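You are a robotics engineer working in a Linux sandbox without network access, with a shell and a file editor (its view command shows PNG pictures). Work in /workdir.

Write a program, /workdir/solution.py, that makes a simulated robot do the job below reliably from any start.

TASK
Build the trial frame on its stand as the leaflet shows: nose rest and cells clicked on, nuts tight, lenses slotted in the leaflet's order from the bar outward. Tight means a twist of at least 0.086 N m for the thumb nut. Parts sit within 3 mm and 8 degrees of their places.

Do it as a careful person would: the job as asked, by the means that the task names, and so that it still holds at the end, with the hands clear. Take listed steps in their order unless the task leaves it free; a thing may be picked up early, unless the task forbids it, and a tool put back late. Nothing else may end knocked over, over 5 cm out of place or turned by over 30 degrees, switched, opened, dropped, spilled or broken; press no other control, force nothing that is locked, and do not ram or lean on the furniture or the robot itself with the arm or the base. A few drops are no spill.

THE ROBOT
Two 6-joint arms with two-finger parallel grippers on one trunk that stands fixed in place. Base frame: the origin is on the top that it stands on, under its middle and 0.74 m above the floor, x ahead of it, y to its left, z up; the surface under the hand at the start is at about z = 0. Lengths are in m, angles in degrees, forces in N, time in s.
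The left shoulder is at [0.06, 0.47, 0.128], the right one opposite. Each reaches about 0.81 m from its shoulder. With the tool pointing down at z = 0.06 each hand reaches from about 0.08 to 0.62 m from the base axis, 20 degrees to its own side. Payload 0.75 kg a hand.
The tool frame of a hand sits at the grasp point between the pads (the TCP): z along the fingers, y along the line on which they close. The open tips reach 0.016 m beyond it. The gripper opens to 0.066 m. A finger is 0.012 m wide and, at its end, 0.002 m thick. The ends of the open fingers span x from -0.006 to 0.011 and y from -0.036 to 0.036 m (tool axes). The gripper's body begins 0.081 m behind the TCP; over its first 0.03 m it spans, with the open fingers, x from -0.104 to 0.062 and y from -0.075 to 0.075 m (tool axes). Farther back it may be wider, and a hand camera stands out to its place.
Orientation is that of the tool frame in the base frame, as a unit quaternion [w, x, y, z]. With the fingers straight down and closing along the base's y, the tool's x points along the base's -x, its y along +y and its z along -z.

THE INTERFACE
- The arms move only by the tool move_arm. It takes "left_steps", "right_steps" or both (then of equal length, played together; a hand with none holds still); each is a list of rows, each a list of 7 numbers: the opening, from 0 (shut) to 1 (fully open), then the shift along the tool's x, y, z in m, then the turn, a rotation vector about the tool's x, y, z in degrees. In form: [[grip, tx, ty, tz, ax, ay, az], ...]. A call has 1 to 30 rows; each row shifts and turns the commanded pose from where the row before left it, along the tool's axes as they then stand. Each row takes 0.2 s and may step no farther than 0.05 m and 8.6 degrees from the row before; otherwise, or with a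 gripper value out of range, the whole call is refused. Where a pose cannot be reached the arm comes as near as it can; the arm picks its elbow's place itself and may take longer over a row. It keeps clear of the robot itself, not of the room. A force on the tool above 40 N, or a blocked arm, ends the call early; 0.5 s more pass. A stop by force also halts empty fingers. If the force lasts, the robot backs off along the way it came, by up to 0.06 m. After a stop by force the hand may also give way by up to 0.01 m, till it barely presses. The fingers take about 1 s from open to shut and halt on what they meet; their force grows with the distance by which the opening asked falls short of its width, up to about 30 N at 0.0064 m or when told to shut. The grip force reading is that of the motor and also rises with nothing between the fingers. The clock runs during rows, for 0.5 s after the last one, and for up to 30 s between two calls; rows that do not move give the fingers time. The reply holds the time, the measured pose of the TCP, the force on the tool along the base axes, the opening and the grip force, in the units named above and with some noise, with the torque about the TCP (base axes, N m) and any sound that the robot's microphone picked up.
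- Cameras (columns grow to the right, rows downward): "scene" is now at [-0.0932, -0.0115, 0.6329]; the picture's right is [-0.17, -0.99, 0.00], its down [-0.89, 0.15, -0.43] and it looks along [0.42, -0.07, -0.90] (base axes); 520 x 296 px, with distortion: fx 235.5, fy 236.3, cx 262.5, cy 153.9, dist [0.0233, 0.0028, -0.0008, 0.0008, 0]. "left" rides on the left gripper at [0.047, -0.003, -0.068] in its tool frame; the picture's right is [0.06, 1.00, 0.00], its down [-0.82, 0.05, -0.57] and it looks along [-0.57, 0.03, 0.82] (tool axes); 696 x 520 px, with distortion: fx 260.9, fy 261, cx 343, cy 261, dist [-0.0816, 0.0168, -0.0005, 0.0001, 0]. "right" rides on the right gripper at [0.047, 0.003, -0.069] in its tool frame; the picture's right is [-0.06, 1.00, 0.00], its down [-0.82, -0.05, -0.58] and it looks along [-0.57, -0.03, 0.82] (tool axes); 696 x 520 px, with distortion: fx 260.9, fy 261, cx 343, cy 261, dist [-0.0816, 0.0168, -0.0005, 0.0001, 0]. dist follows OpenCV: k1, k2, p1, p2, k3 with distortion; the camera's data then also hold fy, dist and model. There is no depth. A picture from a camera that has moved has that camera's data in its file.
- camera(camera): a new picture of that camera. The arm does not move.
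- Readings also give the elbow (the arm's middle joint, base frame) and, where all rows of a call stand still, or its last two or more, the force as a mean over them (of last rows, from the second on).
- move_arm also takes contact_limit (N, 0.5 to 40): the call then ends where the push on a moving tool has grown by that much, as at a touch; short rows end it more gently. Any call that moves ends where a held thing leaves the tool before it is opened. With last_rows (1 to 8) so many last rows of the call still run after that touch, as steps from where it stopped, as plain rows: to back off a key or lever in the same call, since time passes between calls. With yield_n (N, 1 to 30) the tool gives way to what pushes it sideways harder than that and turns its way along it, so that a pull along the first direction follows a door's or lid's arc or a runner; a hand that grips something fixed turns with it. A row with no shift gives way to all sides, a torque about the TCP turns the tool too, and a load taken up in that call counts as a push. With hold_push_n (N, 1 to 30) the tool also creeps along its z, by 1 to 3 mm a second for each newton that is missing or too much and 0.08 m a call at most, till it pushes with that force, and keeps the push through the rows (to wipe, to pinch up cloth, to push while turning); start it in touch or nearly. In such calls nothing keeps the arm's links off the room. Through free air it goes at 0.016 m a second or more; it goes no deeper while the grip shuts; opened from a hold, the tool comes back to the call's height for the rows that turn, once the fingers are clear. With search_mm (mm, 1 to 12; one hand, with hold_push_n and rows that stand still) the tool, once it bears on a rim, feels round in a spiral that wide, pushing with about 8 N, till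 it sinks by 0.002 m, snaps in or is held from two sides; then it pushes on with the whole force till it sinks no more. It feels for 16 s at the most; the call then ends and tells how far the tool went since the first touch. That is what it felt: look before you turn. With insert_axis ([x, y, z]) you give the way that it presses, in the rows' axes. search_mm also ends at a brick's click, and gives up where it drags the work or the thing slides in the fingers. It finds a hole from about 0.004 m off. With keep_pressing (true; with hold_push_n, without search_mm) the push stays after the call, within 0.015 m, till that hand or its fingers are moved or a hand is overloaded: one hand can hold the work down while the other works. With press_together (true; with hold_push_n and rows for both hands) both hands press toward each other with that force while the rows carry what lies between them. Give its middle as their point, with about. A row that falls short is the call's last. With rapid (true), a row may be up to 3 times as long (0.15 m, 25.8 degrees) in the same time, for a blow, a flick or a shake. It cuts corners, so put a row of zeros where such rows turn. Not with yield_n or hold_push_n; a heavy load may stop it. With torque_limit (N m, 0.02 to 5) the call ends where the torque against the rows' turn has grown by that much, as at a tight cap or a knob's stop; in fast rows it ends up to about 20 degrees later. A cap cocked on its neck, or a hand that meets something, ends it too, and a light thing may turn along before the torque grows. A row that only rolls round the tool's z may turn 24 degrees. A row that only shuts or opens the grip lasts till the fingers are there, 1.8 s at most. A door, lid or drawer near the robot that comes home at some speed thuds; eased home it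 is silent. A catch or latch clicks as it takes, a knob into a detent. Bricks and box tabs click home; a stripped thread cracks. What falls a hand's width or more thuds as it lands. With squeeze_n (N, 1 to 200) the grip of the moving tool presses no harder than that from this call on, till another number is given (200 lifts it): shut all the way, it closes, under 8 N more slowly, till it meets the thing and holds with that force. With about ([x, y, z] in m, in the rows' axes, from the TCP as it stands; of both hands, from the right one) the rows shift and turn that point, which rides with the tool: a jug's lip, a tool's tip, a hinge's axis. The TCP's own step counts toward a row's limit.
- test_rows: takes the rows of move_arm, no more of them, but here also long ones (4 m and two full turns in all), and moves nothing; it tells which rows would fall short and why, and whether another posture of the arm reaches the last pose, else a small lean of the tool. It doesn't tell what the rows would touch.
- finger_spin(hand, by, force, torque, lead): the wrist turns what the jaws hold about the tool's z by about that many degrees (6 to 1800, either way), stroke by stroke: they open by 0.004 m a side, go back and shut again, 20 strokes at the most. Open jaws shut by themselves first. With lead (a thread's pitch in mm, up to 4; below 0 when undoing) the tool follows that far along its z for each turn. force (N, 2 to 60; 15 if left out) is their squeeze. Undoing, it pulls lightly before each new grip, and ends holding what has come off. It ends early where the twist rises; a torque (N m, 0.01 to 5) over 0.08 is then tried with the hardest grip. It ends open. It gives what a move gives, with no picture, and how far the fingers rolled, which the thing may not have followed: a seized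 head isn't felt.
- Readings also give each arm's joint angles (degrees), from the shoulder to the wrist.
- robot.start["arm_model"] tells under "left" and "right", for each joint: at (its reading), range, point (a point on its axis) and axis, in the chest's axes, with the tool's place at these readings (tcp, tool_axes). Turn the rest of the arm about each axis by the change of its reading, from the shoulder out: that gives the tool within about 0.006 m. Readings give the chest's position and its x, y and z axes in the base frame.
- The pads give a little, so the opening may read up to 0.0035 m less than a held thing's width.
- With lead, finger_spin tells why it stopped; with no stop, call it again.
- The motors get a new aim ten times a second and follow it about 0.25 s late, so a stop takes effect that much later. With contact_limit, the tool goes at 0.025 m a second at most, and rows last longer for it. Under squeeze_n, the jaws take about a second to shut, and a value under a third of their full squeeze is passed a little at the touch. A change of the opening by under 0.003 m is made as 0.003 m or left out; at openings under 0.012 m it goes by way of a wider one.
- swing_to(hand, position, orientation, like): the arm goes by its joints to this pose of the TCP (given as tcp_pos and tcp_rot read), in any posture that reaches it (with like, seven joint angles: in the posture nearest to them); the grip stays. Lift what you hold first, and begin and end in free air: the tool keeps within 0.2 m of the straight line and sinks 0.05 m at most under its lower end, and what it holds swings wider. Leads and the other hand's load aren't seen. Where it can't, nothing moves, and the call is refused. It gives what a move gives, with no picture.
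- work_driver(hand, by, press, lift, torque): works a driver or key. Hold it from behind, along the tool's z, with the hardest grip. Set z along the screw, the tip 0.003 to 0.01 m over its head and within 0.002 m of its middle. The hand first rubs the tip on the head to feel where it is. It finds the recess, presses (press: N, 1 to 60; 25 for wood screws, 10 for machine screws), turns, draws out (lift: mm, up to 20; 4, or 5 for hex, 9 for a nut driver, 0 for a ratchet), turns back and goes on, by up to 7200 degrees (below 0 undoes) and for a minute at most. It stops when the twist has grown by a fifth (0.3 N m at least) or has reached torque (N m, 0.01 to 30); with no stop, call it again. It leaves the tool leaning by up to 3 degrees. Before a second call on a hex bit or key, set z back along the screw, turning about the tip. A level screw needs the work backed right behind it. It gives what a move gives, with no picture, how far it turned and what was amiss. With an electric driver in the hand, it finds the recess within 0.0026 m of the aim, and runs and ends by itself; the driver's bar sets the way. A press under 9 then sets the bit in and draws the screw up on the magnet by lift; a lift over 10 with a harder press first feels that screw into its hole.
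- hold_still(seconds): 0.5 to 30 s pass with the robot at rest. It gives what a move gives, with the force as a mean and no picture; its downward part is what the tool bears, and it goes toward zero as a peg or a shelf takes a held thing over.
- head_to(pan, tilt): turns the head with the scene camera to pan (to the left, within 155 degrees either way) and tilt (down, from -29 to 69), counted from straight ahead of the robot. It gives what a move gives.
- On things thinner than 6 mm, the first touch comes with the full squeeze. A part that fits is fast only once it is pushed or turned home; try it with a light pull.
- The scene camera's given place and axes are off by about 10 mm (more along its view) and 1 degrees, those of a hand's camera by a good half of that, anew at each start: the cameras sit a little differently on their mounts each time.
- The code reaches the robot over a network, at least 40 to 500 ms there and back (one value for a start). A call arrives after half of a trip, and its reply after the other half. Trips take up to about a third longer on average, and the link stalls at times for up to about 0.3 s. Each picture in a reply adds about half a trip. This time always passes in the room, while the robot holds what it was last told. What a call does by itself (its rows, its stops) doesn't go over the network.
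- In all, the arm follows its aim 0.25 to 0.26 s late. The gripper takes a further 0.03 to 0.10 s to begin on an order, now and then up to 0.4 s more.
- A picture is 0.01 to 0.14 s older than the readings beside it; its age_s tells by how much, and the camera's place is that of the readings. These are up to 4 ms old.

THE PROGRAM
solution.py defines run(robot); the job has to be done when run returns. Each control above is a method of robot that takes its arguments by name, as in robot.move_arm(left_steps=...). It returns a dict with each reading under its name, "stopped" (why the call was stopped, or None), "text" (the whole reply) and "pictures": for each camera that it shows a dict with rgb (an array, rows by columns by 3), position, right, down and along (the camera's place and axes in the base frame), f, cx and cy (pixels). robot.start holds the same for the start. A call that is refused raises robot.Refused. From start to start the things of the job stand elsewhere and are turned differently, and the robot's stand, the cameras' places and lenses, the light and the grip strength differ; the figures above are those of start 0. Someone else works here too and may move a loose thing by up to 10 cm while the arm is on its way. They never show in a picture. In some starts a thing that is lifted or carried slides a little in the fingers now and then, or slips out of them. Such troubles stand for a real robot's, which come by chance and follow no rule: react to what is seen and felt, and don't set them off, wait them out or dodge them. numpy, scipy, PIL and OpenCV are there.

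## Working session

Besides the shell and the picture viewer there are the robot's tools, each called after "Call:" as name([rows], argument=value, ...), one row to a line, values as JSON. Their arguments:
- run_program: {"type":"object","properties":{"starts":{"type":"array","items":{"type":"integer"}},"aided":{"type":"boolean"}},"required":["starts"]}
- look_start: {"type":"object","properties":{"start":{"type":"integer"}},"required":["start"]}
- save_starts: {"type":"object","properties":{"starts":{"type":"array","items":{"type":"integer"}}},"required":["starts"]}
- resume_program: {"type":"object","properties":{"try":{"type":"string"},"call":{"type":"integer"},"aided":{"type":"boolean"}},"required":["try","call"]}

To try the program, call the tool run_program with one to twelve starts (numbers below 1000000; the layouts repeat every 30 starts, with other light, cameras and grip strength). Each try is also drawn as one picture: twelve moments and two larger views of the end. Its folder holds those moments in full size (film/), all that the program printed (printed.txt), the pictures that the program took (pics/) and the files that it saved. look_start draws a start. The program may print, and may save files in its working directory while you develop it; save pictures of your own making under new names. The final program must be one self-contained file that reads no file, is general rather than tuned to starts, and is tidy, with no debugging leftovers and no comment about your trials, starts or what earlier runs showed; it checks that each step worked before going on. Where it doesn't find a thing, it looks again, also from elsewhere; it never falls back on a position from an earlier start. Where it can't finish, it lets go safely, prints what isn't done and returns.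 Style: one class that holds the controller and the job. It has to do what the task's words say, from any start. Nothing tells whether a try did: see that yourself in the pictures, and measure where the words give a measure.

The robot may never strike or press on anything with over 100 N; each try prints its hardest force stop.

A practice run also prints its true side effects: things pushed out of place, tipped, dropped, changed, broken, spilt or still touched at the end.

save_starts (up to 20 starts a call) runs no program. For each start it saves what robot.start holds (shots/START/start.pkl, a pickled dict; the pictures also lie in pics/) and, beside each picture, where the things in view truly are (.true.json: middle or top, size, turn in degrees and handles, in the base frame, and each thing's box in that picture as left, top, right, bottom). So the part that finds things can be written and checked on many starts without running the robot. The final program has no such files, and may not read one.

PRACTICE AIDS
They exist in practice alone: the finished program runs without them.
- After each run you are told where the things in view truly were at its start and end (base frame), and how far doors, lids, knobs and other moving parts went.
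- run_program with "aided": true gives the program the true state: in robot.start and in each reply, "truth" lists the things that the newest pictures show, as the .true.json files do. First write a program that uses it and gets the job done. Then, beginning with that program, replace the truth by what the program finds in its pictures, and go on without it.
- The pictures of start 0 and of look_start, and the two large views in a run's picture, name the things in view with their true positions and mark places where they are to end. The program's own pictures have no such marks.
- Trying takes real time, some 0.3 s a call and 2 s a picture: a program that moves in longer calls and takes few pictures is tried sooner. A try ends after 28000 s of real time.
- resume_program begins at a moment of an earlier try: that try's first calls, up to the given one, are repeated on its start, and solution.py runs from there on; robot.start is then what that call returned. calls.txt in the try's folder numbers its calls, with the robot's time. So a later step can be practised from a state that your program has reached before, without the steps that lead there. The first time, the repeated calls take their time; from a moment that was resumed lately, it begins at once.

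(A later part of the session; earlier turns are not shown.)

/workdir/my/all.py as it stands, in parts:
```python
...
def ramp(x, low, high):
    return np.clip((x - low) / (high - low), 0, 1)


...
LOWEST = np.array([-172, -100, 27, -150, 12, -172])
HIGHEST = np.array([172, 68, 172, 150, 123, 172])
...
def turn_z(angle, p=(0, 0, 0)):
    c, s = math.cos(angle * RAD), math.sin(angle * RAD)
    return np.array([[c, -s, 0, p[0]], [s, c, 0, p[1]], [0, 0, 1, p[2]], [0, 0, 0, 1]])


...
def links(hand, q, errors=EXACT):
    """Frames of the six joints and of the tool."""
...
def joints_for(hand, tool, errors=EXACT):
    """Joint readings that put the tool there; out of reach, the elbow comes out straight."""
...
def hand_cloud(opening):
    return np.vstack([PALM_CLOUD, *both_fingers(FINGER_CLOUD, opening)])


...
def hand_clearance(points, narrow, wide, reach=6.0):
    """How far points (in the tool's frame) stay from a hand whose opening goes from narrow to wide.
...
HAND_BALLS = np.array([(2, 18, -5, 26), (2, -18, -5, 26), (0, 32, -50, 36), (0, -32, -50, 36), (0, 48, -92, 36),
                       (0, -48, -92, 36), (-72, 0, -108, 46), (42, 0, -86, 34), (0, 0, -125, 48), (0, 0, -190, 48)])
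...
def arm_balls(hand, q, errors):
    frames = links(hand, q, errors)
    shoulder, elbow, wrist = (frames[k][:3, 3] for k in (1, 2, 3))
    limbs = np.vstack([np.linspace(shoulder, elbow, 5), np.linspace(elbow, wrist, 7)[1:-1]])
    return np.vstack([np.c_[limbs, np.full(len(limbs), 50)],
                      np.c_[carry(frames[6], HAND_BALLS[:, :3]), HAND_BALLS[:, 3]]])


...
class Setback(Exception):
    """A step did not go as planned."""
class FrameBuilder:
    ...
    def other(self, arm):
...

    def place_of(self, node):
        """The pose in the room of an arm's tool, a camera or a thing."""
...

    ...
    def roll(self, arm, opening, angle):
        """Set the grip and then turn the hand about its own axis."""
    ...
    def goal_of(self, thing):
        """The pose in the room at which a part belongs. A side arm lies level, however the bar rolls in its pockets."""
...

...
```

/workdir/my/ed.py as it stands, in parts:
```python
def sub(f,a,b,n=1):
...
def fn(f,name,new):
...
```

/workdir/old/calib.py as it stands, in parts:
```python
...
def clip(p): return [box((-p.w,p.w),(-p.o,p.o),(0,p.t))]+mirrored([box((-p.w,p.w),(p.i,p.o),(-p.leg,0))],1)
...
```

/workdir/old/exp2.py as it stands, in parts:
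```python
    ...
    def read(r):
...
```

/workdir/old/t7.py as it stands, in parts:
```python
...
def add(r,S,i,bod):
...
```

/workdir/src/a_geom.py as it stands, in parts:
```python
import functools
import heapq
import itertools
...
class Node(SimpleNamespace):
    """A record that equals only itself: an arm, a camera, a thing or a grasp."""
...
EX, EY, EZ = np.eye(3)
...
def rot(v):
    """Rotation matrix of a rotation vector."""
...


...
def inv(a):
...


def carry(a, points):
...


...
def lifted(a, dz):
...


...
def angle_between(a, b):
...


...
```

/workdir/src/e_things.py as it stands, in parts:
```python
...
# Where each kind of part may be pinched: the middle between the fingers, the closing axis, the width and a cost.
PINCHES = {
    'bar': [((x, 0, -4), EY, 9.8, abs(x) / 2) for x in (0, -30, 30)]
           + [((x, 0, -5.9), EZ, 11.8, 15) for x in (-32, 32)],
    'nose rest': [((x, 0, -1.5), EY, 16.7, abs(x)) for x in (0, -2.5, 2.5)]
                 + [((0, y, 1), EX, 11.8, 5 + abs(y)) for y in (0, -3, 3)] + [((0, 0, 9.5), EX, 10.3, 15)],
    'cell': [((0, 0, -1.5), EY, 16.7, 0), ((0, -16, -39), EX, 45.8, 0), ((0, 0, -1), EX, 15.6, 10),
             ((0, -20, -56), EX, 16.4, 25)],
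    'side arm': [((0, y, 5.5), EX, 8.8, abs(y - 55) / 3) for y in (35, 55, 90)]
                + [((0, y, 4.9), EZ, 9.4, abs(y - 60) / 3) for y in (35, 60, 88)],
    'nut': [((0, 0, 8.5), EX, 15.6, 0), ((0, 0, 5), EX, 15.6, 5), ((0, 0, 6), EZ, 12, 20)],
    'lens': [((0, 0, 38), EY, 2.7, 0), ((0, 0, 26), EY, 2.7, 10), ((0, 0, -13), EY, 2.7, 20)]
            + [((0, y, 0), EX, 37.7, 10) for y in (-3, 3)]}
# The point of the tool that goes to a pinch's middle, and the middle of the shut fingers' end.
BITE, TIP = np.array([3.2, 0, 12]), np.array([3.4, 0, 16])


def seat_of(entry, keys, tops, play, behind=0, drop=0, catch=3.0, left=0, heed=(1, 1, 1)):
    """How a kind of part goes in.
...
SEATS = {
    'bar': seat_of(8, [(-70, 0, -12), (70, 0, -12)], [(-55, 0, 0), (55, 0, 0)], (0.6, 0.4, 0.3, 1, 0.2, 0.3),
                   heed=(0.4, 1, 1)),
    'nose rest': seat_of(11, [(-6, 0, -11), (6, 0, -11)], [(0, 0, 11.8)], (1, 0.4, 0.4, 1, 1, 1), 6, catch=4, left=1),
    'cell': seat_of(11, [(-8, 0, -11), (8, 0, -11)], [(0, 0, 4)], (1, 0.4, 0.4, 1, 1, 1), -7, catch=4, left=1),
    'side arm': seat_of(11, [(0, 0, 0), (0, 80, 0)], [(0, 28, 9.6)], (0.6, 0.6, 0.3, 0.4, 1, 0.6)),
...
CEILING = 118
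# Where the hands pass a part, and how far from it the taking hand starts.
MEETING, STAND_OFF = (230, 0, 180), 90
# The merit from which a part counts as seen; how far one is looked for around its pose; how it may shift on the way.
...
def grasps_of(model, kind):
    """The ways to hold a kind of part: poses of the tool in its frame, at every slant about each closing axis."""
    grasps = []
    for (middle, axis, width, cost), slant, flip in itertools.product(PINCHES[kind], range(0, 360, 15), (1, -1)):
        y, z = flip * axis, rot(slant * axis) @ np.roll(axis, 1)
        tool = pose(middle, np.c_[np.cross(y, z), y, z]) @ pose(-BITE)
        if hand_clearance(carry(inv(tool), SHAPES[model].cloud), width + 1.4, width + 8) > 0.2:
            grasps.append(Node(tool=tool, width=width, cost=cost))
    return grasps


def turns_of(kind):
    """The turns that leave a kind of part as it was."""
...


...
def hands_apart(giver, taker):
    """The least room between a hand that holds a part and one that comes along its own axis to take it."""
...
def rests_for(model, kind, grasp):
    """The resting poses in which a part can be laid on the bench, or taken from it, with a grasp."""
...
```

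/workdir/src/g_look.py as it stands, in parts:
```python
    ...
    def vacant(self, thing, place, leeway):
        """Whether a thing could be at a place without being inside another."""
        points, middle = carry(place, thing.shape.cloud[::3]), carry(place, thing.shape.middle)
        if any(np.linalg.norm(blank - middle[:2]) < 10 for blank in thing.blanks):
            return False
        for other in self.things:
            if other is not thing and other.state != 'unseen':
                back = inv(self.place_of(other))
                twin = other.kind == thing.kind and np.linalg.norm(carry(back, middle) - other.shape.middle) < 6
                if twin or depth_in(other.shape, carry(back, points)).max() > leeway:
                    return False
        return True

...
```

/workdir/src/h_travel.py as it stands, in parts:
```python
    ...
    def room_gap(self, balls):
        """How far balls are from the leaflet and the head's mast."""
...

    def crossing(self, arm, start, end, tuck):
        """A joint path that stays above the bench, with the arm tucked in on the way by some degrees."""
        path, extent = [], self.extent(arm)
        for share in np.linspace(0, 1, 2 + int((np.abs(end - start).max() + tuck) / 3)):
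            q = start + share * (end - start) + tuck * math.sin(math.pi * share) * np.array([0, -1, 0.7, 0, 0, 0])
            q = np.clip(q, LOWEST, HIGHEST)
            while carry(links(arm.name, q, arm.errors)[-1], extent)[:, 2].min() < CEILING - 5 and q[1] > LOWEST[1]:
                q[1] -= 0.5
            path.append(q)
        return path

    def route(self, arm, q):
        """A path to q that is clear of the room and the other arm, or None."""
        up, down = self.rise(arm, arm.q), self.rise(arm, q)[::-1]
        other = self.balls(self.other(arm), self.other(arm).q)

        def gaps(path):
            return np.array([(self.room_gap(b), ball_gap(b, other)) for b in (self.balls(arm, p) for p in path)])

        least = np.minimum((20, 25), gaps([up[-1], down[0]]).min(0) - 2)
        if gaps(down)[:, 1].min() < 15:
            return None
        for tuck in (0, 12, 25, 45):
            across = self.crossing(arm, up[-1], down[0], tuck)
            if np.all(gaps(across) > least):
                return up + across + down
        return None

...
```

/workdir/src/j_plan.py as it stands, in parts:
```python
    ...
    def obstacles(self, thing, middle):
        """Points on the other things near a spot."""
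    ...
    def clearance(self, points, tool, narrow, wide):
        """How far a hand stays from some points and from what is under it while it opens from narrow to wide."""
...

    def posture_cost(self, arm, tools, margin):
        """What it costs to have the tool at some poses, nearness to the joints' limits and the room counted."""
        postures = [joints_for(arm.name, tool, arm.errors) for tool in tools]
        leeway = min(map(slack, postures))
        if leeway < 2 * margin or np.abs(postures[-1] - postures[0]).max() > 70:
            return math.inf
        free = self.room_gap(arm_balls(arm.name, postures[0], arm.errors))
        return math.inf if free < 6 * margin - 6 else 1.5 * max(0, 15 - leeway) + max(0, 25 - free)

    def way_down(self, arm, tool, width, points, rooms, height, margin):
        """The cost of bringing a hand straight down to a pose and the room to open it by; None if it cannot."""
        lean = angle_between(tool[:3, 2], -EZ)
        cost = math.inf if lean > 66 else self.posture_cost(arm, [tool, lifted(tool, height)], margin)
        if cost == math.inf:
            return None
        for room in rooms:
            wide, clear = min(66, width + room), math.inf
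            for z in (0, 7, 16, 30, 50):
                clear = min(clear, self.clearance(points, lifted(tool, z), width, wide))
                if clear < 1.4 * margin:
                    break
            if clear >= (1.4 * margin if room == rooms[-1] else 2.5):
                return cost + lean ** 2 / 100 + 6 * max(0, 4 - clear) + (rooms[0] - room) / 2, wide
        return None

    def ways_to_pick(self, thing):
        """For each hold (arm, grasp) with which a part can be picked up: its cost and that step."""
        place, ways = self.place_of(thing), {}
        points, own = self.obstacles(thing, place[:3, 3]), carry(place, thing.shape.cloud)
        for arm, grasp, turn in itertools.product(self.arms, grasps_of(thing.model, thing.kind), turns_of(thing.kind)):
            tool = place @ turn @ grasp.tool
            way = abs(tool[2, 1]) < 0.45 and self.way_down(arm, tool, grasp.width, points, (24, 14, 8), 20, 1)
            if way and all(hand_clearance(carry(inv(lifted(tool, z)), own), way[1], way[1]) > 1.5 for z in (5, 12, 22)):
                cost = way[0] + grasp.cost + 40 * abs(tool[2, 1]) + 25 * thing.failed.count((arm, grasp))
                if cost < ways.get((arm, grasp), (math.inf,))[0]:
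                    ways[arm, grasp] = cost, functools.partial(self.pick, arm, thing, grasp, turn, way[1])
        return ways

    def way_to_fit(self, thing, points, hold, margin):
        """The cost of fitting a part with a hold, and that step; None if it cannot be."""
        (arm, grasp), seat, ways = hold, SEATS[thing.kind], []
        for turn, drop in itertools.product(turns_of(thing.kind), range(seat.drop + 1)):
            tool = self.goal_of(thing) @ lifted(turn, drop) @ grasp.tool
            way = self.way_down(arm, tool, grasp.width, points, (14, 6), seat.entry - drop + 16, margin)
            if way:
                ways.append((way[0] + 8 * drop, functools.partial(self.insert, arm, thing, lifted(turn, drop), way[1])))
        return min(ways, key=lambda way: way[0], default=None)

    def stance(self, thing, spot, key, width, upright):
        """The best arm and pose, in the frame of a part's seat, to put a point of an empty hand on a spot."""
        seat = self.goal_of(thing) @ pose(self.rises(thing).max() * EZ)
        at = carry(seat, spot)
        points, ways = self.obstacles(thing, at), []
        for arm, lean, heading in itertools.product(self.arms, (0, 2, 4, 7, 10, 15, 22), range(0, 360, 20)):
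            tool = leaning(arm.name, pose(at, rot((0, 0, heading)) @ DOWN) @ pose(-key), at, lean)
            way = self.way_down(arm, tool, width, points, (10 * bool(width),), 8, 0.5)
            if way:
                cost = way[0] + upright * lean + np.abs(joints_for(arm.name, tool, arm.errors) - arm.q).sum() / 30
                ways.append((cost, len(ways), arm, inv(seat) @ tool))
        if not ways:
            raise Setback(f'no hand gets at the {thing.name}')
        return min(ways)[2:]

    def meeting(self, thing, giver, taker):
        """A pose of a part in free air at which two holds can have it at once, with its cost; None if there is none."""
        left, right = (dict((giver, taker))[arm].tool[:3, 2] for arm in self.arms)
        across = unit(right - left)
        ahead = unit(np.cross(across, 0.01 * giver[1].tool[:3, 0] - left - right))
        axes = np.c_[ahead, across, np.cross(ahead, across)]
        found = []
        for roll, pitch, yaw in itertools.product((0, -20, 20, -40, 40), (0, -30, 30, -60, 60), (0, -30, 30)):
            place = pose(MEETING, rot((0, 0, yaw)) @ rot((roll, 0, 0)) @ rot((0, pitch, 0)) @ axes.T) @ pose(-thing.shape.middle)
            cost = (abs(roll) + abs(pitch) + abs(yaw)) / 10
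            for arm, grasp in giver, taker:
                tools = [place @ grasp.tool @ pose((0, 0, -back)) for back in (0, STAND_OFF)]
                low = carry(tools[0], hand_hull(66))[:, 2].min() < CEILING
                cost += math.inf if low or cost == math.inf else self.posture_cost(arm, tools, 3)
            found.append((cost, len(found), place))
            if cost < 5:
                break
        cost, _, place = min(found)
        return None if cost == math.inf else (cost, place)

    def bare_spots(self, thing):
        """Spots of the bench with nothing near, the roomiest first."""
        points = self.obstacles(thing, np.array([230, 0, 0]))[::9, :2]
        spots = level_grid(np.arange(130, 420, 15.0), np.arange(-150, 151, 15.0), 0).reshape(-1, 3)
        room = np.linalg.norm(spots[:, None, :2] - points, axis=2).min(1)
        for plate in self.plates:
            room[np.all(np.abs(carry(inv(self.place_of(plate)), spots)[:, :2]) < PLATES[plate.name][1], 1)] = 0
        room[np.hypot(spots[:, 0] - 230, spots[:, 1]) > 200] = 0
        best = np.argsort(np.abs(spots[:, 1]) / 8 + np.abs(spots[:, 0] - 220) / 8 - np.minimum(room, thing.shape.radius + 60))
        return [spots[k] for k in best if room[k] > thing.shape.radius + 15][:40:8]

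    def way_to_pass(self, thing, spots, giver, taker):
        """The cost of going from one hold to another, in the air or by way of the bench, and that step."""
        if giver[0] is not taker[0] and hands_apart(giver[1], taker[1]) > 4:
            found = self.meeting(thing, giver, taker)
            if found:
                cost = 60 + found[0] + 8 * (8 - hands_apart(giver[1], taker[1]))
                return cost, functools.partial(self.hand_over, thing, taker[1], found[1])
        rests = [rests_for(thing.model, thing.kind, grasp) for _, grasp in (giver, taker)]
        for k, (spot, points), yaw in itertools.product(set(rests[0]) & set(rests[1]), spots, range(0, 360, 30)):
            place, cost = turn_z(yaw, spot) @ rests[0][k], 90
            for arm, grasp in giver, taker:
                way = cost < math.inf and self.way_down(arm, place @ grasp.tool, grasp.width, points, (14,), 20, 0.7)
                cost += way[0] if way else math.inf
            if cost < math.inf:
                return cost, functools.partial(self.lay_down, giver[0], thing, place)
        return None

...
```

View /workdir/my/a.png

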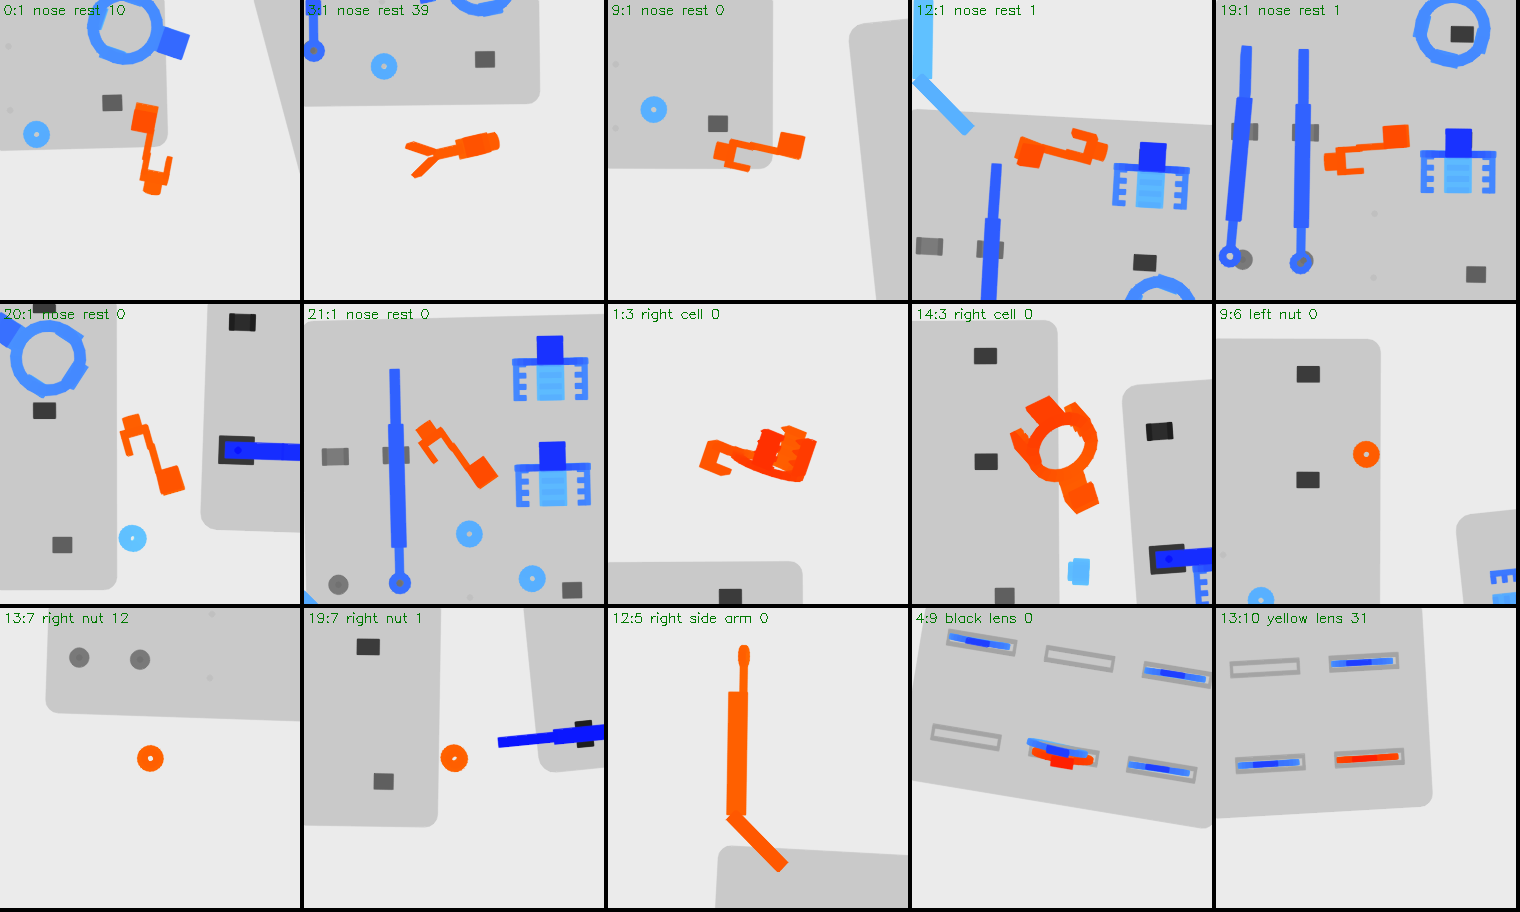

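```bash
cd /workdir && python - <<'E'
exec(open('/workdir/my/ed.py').read())
s=open('/workdir/src/e_things.py').read()
a=s.index("PINCHES = {"); b=s.index("# The point of the tool that goes")
s=s[:a]+'''PINCHES = {
    'bar': [((x, 0, -4), EY, 9.8, abs(x) / 2) for x in (0, -30, 30)]
           + [((x, 0, -5.9), EZ, 11.8, 15) for x in (-32, 32)],
    'nose rest': [((x, 0, -1.5), EY, 16.7, abs(x)) for x in (0, -2.5, 2.5)]
                 + [((0, y, 1), EX, 11.8, 5 + abs(y)) for y in (0, -3, 3)] + [((0, 0, 9.5), EX, 10.3, 15)]
                 + [((x, 13, -34), EY, 13.3, 8) for x in (-6, 6)]
                 + [((0, 7.65, -19), EY, 3.3, 12), ((0, 7.65, -19), EX, 5.8, 12), ((0, 13, -38.5), EX, 21.5, 20)],
    'cell': [((0, 0, -1.5), EY, 16.7, 0), ((0, 0, -1), EX, 15.6, 10), ((0, -20, -56), EX, 16.4, 25)]
            + [((0, y, -37), EX, 46.4, 0) for y in (-9, -22)]
            + [((x, -18.5, -39), EY, 25.6, 10) for x in (-20, 20)]
            + [(rot((0, a, 0)) @ (0, -5.5, -20.1) - 35.7 * EZ, rot((0, a, 0)) @ EZ, 6.3, 25) for a in (-42, 42)],
    'side arm': [((0, y, 5.5), EX, 8.8, abs(y - 55) / 3) for y in (35, 55, 90)]
                + [((0, y, 4.9), EZ, 9.4, abs(y - 60) / 3) for y in (35, 60, 88)],
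    'nut': [((0, 0, 8.5), EX, 15.6, 0), ((0, 0, 5), EX, 15.6, 5), ((0, 0, 6), EZ, 12, 20)],
    'lens': [((0, 0, 38), EY, 2.7, 0), ((0, 0, 26), EY, 2.7, 10), ((0, 0, -13), EY, 2.7, 20)]
            + [((0, y, 0), EX, 37.7, 10) for y in (-3, 3)]}
'''+s[b:]
open('/workdir/src/e_things.py','w').write(s)
sub('e_things.py',"y, z = flip * axis, rot(slant * axis) @ np.roll(axis, 1)","y, z = flip * axis, rot(slant * axis) @ (EX if axis[1] else EY)")
sub('a_geom.py',"import functools\n","import functools\n")
fn('j_plan.py','posture_cost','''
    def posture_cost(self, arm, tools, opening):
        """What it costs to have the tool at some poses, nearness to the joints' limits and to the room counted."""
        postures = [joints_for(arm.name, tool, arm.errors) for tool in tools]
        leeway = min(map(slack, postures))
        if leeway < 0 or np.abs(postures[-1] - postures[0]).max() > 70:
            return math.inf
        balls = arm_balls(arm.name, postures[0], arm.errors)
        free = self.room_gap(balls)
        if -25 < free < 15:
            cloud = np.pad(carry(tools[0], hand_cloud(opening)), ((0, 0), (0, 1)), constant_values=8)
            free = max(free, min(15, self.room_gap(np.vstack([balls[:-len(HAND_BALLS)], cloud]))))
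        return math.inf if free < 0 else max(0, 12 - leeway) ** 2 / 5 + max(0, 25 - free) ** 2 / 12
''')
fn('j_plan.py','way_down','''
    def way_down(self, arm, tool, width, points, rooms, height):
        """The cost of bringing a hand straight down to a pose and how wide to open it there; None if it cannot."""
        lean = angle_between(tool[:3, 2], -EZ)
        cost = math.inf if lean > 66 else self.posture_cost(arm, [tool, lifted(tool, height)], width + rooms[-1])
        ways = []
        for room in rooms if cost < math.inf else ():
            wide, clear = min(66, width + room), math.inf
            for z in (0, 7, 16, 30, 50):
                clear = min(clear, self.clearance(points, lifted(tool, z), width, wide))
                if clear < 0.2:
                    break
            else:
                tight = 5 * max(0, 4 - clear) + 50 * max(0, 1.4 - clear) + (rooms[0] - room) / 2
                ways.append((cost + lean ** 2 / 100 + tight, wide))
            if clear > 2.5:
                break
        return min(ways, default=None)
''')
fn('j_plan.py','ways_to_pick','''
    def ways_to_pick(self, thing):
        """For each hold (arm, grasp) with which a part can be picked up: its cost and that step."""
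        place, ways = self.place_of(thing), {}
        points, own = self.obstacles(thing, place[:3, 3]), carry(place, thing.shape.cloud)
        for arm, grasp, turn in itertools.product(self.arms, grasps_of(thing.model, thing.kind), turns_of(thing.kind)):
            tool = place @ turn @ grasp.tool
            way = abs(tool[2, 1]) < 0.5 and self.way_down(arm, tool, grasp.width, points, (24, 14, 8), 12)
            if way and all(hand_clearance(carry(inv(lifted(tool, z)), own), way[1], way[1]) > 1 for z in (5, 12, 22)):
                cost = way[0] + grasp.cost + 40 * abs(tool[2, 1]) + 40 * thing.failed.count((arm, grasp))
                if cost < ways.get((arm, grasp), (math.inf,))[0]:
                    ways[arm, grasp] = cost, functools.partial(self.pick, arm, thing, grasp, turn, way[1])
        return ways
''')
fn('j_plan.py','way_to_fit','''
    def way_to_fit(self, thing, points, hold):
        """The cost of fitting a part with a hold, and that step; None if it cannot be."""
        (arm, grasp), seat, ways = hold, SEATS[thing.kind], []
        for turn, drop in itertools.product(turns_of(thing.kind), range(seat.drop + 1)):
            tool = self.goal_of(thing) @ lifted(turn, drop) @ grasp.tool
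            way = self.way_down(arm, tool, grasp.width, points, (14, 6), seat.entry - drop + 12)
            if way:
                ways.append((way[0] + 8 * drop, functools.partial(self.insert, arm, thing, lifted(turn, drop), way[1])))
        return min(ways, key=lambda way: way[0], default=None)
''')
sub('j_plan.py',"(10 * bool(width),), 8, 0.5)","(10 * bool(width),), 8)")
sub('j_plan.py',"self.posture_cost(arm, tools, 3)","self.posture_cost(arm, tools, 66)")
sub('j_plan.py',"np.arange(130, 420, 15.0)","np.arange(150, 420, 15.0)")
s=open('/workdir/src/j_plan.py').read()
s=s[:s.index("    def way_to_pass(")]+'''    def ways_to_pass(self, thing):
        """A function that gives the cost of going from one hold of a part to another, and that step."""
        spots = [(spot, self.obstacles(thing, spot)) for spot in self.bare_spots(thing)]

        @functools.cache
        def on_bench(arm, grasp, rest, spot, yaw):
            place = turn_z(yaw, spots[spot][0]) @ rests_for(thing.model, thing.kind, grasp)[rest]
            way = self.way_down(arm, place @ grasp.tool, grasp.width, spots[spot][1], (14,), 12)
            return way[0] if way else math.inf, place

        def way_to_pass(giver, taker):
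            apart = 0 if giver[0] is taker[0] else hands_apart(giver[1], taker[1])
            found = apart > 1.5 and self.meeting(thing, giver, taker)
            ways = []
            if found:
                cost = PASSING + found[0] + 1.5 * (8 - apart) ** 2 + 40 * thing.failed.count(taker)
                ways.append((cost, functools.partial(self.hand_over, thing, taker[1], found[1])))
            rests = set.intersection(*(set(rests_for(thing.model, thing.kind, grasp)) for _, grasp in (giver, taker)))
            for where in itertools.product(rests, range(len(spots)), range(0, 360, 30)):
                cost, place = on_bench(*giver, *where)
                if cost < math.inf and (cost := cost + on_bench(*taker, *where)[0]) < math.inf:
                    ways.append((PASSING + 15 + cost, functools.partial(self.lay_down, giver[0], thing, place)))
                    if cost < 60:
                        break
            return min(ways, key=lambda way: way[0], default=None)

        return way_to_pass

    def plan(self, thing):
        """The first step of the cheapest way to get a part to its place, from hold to hold."""
        points = self.obstacles(thing, self.goal_of(thing)[:3, 3])
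        if thing.state == 'held':
            hold = thing.parent, Node(tool=inv(thing.local), width=thing.width, cost=0)
            way = self.way_to_fit(thing, points, hold)
            if way:
                return way[1]
            starts = {hold: (0, None)}
        else:
            starts = self.ways_to_pick(thing)
        holds = list(itertools.product(self.arms, grasps_of(thing.model, thing.kind)))
        ends = {hold: way[0] for hold in holds if (way := self.way_to_fit(thing, points, hold))}
        way_to_pass, queue, reached, order = self.ways_to_pass(thing), [], set(), itertools.count()
        detour = 1.5 * PASSING + min(ends.values(), default=math.inf)

        def enqueue(cost, hold, step, giver=None):
            """With a giver, the cost of passing from that hold is still to be added."""
            guess = cost + PASSING * bool(giver) + min(ends.get(hold, math.inf), detour)
            heapq.heappush(queue, (guess, next(order), cost, hold, step, giver))

        for hold, (cost, step) in starts.items():
            enqueue(cost, hold, step)
        while queue and ends:
            _, _, cost, hold, step, giver = heapq.heappop(queue)
            if hold in reached:
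                continue
            if giver:
                if way := way_to_pass(giver, hold):
                    enqueue(cost + way[0], hold, step or way[1])
            elif ends.get(hold, math.inf) <= detour:
                return step
            else:
                reached.add(hold)
                for taker in holds:
                    enqueue(cost + taker[1].cost, taker, step, hold)
        raise Setback(f'there is no way to get the {thing.name} to its place')
'''
open('/workdir/src/j_plan.py','w').write(s)
sub('e_things.py',"""# Where the hands pass a part, and how far from it the taking hand starts.
MEETING, STAND_OFF = (230, 0, 180), 90""","""# Where the hands pass a part, how far from it the taking hand starts, and the least cost of changing the hold.
MEETING, STAND_OFF, PASSING = (230, 0, 180), 90, 70""")
# routes
fn('h_travel.py','crossing','''
    def crossing(self, arm, start, end, tuck, swing):
        """A joint path that stays above the bench; on the way the arm is tucked in and swung out by some degrees."""
        path, extent = [], self.extent(arm)
        for share in np.linspace(0, 1, 2 + int((np.abs(end - start).max() + 2 * max(tuck, swing)) / 3)):
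            along = ramp(share, 0.2, 0.8) if swing else share
            away = ramp(min(share, 1 - share), 0, 0.2) if swing else math.sin(math.pi * share)
            q = np.clip(start + along * (end - start) + away * np.array([-swing, -tuck, 0.7 * tuck, 0, 0, 0]), LOWEST, HIGHEST)
            while carry(links(arm.name, q, arm.errors)[-1], extent)[:, 2].min() < CEILING - 5 and q[1] > LOWEST[1]:
                q[1] -= 0.5
            path.append(q)
        return path
''')
sub('h_travel.py',"""        for tuck in (0, 12, 25, 45):
            across = self.crossing(arm, up[-1], down[0], tuck)""","""        for tuck, swing in (0, 0), (12, 0), (25, 0), (45, 0), (0, 15), (15, 15), (30, 30), (30, 60):
            across = self.crossing(arm, up[-1], down[0], tuck, swing)""")
sub('h_travel.py',"least = np.minimum((20, 25), gaps([up[-1], down[0]]).min(0) - 2)","least = np.minimum((20, 25), gaps([up[-1], down[0]]).min(0) - 3)")
sub('g_look.py',"""                twin = other.kind == thing.kind and np.linalg.norm(carry(back, middle) - other.shape.middle) < 6
""","""                apart = np.linalg.norm(carry(back, middle) - other.shape.middle)
                twin = other.kind == thing.kind and apart < (6 if other.state == 'placed' else 13)
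""")
sub('t7.py',"h,1))","h))")
E
export OMP_NUM_THREADS=1 OPENBLAS_NUM_THREADS=1; time (python t5.py 0 1 2 3 4 5 6 7 8 9 > my/o1.txt 2>&1 & python t5.py 10 11 12 13 14 16 19 20 21 24 > my/o2.txt 2>&1; wait); cat my/o1.txt my/o2.txt | sed -E 's/\([0-9]s\)//g; s/ (red|bla|yel|blu|gre|whi):R[0-9]+>(0|15)d[0-9]//g'
```

```text
Still running in the background as job /tmp/bash_jobs.1000/612254a7588b (pid 6393).
```

```bash
cd /workdir; cat my/o1.txt | tail -60; echo ------; cat my/o2.txt | tail -60; ps aux | grep t5.py | head; cat /tmp/bash_jobs.1000/612254a7588b/rc
```

```text
0 [290.  13.] 15 bar:R0>0 rest:L1>H>0 cell:L0>0 cell:L3>H>15 arm:L1>0 arm:L1>0 nut:L9>0 nut:L3>0 red:R3>0d8(6s) bla:R4>0d8(5s) yel:R3>0d8(6s) blu:R3>0d8(5s) gre:R3>0d8(6s) whi:R3>0d8(5s)
1 [237. -29.] -12 bar:R1>0 rest:L5>H>0 cell:L0>0 cell:NOWAY arm:L1>0 arm:L1>0 nut:L4>0 nut:L1>T0 L45>45(9s) red:R3>0d8(5s) bla:R3>0d8(9s) yel:R6>0d8(7s) blu:R3>0d8(7s) gre:R6>0d8(5s) whi:R3>0d8(7s)
2 [344.  16.] 77 bar:R15>15 rest:L48>45 cell:L15>15 cell:L1>0 arm:L18>15 arm:L1>0 nut:L16>15 nut:L6>0 red:R4>0d8(6s) bla:R18>15d9(5s) yel:R3>0d8(6s) blu:R18>15d10(4s) gre:R4>0d8(5s) whi:R18>15d10(4s)
3 [347.  19.] 74 bar:R15>15 rest:L10>H>30 cell:L2>H>15 cell:L16>H>15 arm:L16>15 arm:L0>0 nut:L15>15 nut:L2>0 red:R4>0d8(4s) bla:R15>15d9(5s) yel:R3>0d8(5s) blu:R18>15d10(5s) gre:R3>0d8(5s) whi:R19>15d10(4s)
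4 [236.  22.] -158 bar:R1>0 rest:L21>H>60 cell:L3>H>H>30(5s) cell:L1>H>H>30(6s) arm:L1>0 arm:L0>0 nut:L1>0(5s) nut:L2>0(5s) red:R12>15d9(9s) bla:NOWAY(8s) yel:R13>15d10(7s) blu:R3>0d8(7s) gre:R17>15d10(5s) whi:R3>0d8(4s)
5 [253.  24.] -172 bar:R1>0 rest:L1>H>0 cell:L16>15 cell:L1>0 arm:L1>0 arm:L1>0 nut:L1>0 nut:L0>T0 L45>45(12s) red:R12>15d9(6s) bla:R4>0d8(7s) yel:R11>15d10(6s) blu:R3>0d8(7s) gre:R11>15d10(8s) whi:R4>0d8(7s)
6 [242. -76.] 156 bar:R3>0 rest:L2>H>0 cell:L15>15 cell:L4>H>0 arm:L29>30 arm:L14>0 nut:L16>15 nut:L3>0 red:R4>0d8(6s) bla:R2>0d8(6s) yel:R3>0d8(5s) blu:R3>0d8(5s) gre:R3>0d8(5s) whi:R3>0d8(5s)
7 [313.  16.] -88 bar:R1>0 rest:L31>H>0 cell:L16>15 cell:L0>H>0 arm:L1>0 arm:L14>15 nut:L0>0 nut:L15>15(4s) red:R3>0d8(6s) bla:R4>0d8(7s) yel:R4>0d8(6s) blu:R4>0d8(6s) gre:R3>0d8(6s) whi:R4>0d8(7s)
8 [243.  27.] 174 bar:R0>0 rest:L9>H>0 cell:L15>15 cell:L0>H>0 arm:L0>0 arm:L1>0 nut:L2>0(4s) nut:L2>0(4s) red:R11>15d9(8s) bla:R4>0d8(9s) yel:R27>30d10(7s) blu:R12>15d10(6s) gre:R26>30d10(8s) whi:R11>15d10(8s)
9 [223. -30.] -174 bar:R1>0 rest:L4>H>0 cell:L18>H>0 cell:L13>H>0 arm:L13>15 arm:L1>0 nut:NOWAY(5s) nut:L1>0 red:R4>0d8(7s) bla:R3>0d8(6s) yel:R4>0d8(6s) blu:R3>0d8(5s) gre:R3>0d8(7s) whi:R3>0d8(5s)
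------
10 [263. -29.] 85 bar:R1>0 rest:L8>H>0 cell:L15>15 cell:L15>15 arm:L31>30 arm:L2>0 nut:L14>15 nut:L2>0(4s) red:R4>0d8(8s) bla:R4>0d8(8s) yel:R4>0d8(10s) blu:R4>0d8(7s) gre:R4>0d8(5s) whi:R3>0d8(7s)
11 [329.  15.] -90 bar:R1>0 rest:L2>H>0 cell:L15>15 cell:L13>H>15 arm:L1>0 arm:L29>30 nut:L1>0 nut:L14>15 red:R4>0d8(5s) bla:R4>0d8(7s) yel:R4>0d8(8s) blu:R4>0d8(6s) gre:R4>0d8(6s) whi:R4>0d8(7s)
12 [320.  12.] -10 bar:R1>0 rest:L14>H>0 cell:L0>0 cell:L2>H>15 arm:L1>0 arm:L17>H>15 nut:L4>0 nut:L7>15 red:R4>0d8(6s) bla:R3>0d8(6s) yel:R3>0d8(6s) blu:R3>0d8(6s) gre:R3>0d8(8s) whi:R3>0d8(6s)
13 [300.  34.] 172 bar:R30>30 rest:L5>H>15 cell:L16>15 cell:L0>H>15 arm:L1>0 arm:L2>0 nut:L0>0 nut:NOWAY(6s) red:R41>45d10(5s) bla:L19>15d9(7s) yel:R41>45d10(6s) blu:L34>30d10(6s) gre:L34>30d10(6s) whi:L64>H>H>0d8(26s)
14 [307.  21.] -86 bar:R2>0 rest:L7>H>0 cell:L0>H>15 cell:L27>H>15 arm:L1>0 arm:L14>15 nut:L2>0 nut:L2>T0 L45>45(15s) red:R3>0d8(8s) bla:R4>0d8(9s) yel:R4>0d8(6s) blu:R3>0d8(7s) gre:R4>0d8(7s) whi:R3>0d8(7s)
16 [294.  32.] 92 bar:R15>15 rest:L0>0 cell:L1>0 cell:L15>15 arm:L1>0 arm:L1>0 nut:L15>15(4s) nut:L2>0 red:R4>0d8(5s) bla:R19>15d9(6s) yel:R4>0d8(5s) blu:R19>15d10(5s) gre:R4>0d8(5s) whi:R19>15d10(5s)
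19 [333.  26.] 6 bar:R2>0 rest:L5>H>0 cell:L0>0 cell:L2>H>0 arm:L1>0 arm:L5>0 nut:L1>0(5s) nut:NOWAYp4 red:R3>0d8(5s) bla:R3>0d8(5s) yel:R2>0d8(6s) blu:R3>0d8(5s) gre:R3>0d8(6s) whi:R3>0d8(5s)
20 [335.   9.] -92 bar:R1>0 rest:L41>H>0 cell:L19>H>15 cell:L16>H>0 arm:L2>0 arm:L38>30 nut:L14>0 nut:L7>15 red:R4>0d8(5s) bla:R3>0d8(5s) yel:R4>0d8(6s) blu:R3>0d8(6s) gre:R8>0d8(6s) whi:R3>0d8(6s)
21 [283. -38.] -93 bar:R2>0 rest:L19>H>15 cell:L15>15 cell:L15>15 arm:L1>0 arm:L3>H>30 nut:L3>0 nut:L18>15(4s) red:R3>0d8(6s) bla:R3>0d8(7s) yel:R4>0d8(9s) blu:R3>0d8(8s) gre:R4>0d8(8s) whi:R3>0d8(7s)
agent     6525  0.0  0.0   4320  2696 ?        S    12:34   0:00 grep t5.pycat: /tmp/bash_jobs.1000/612254a7588b/rc: No such file or directory
```

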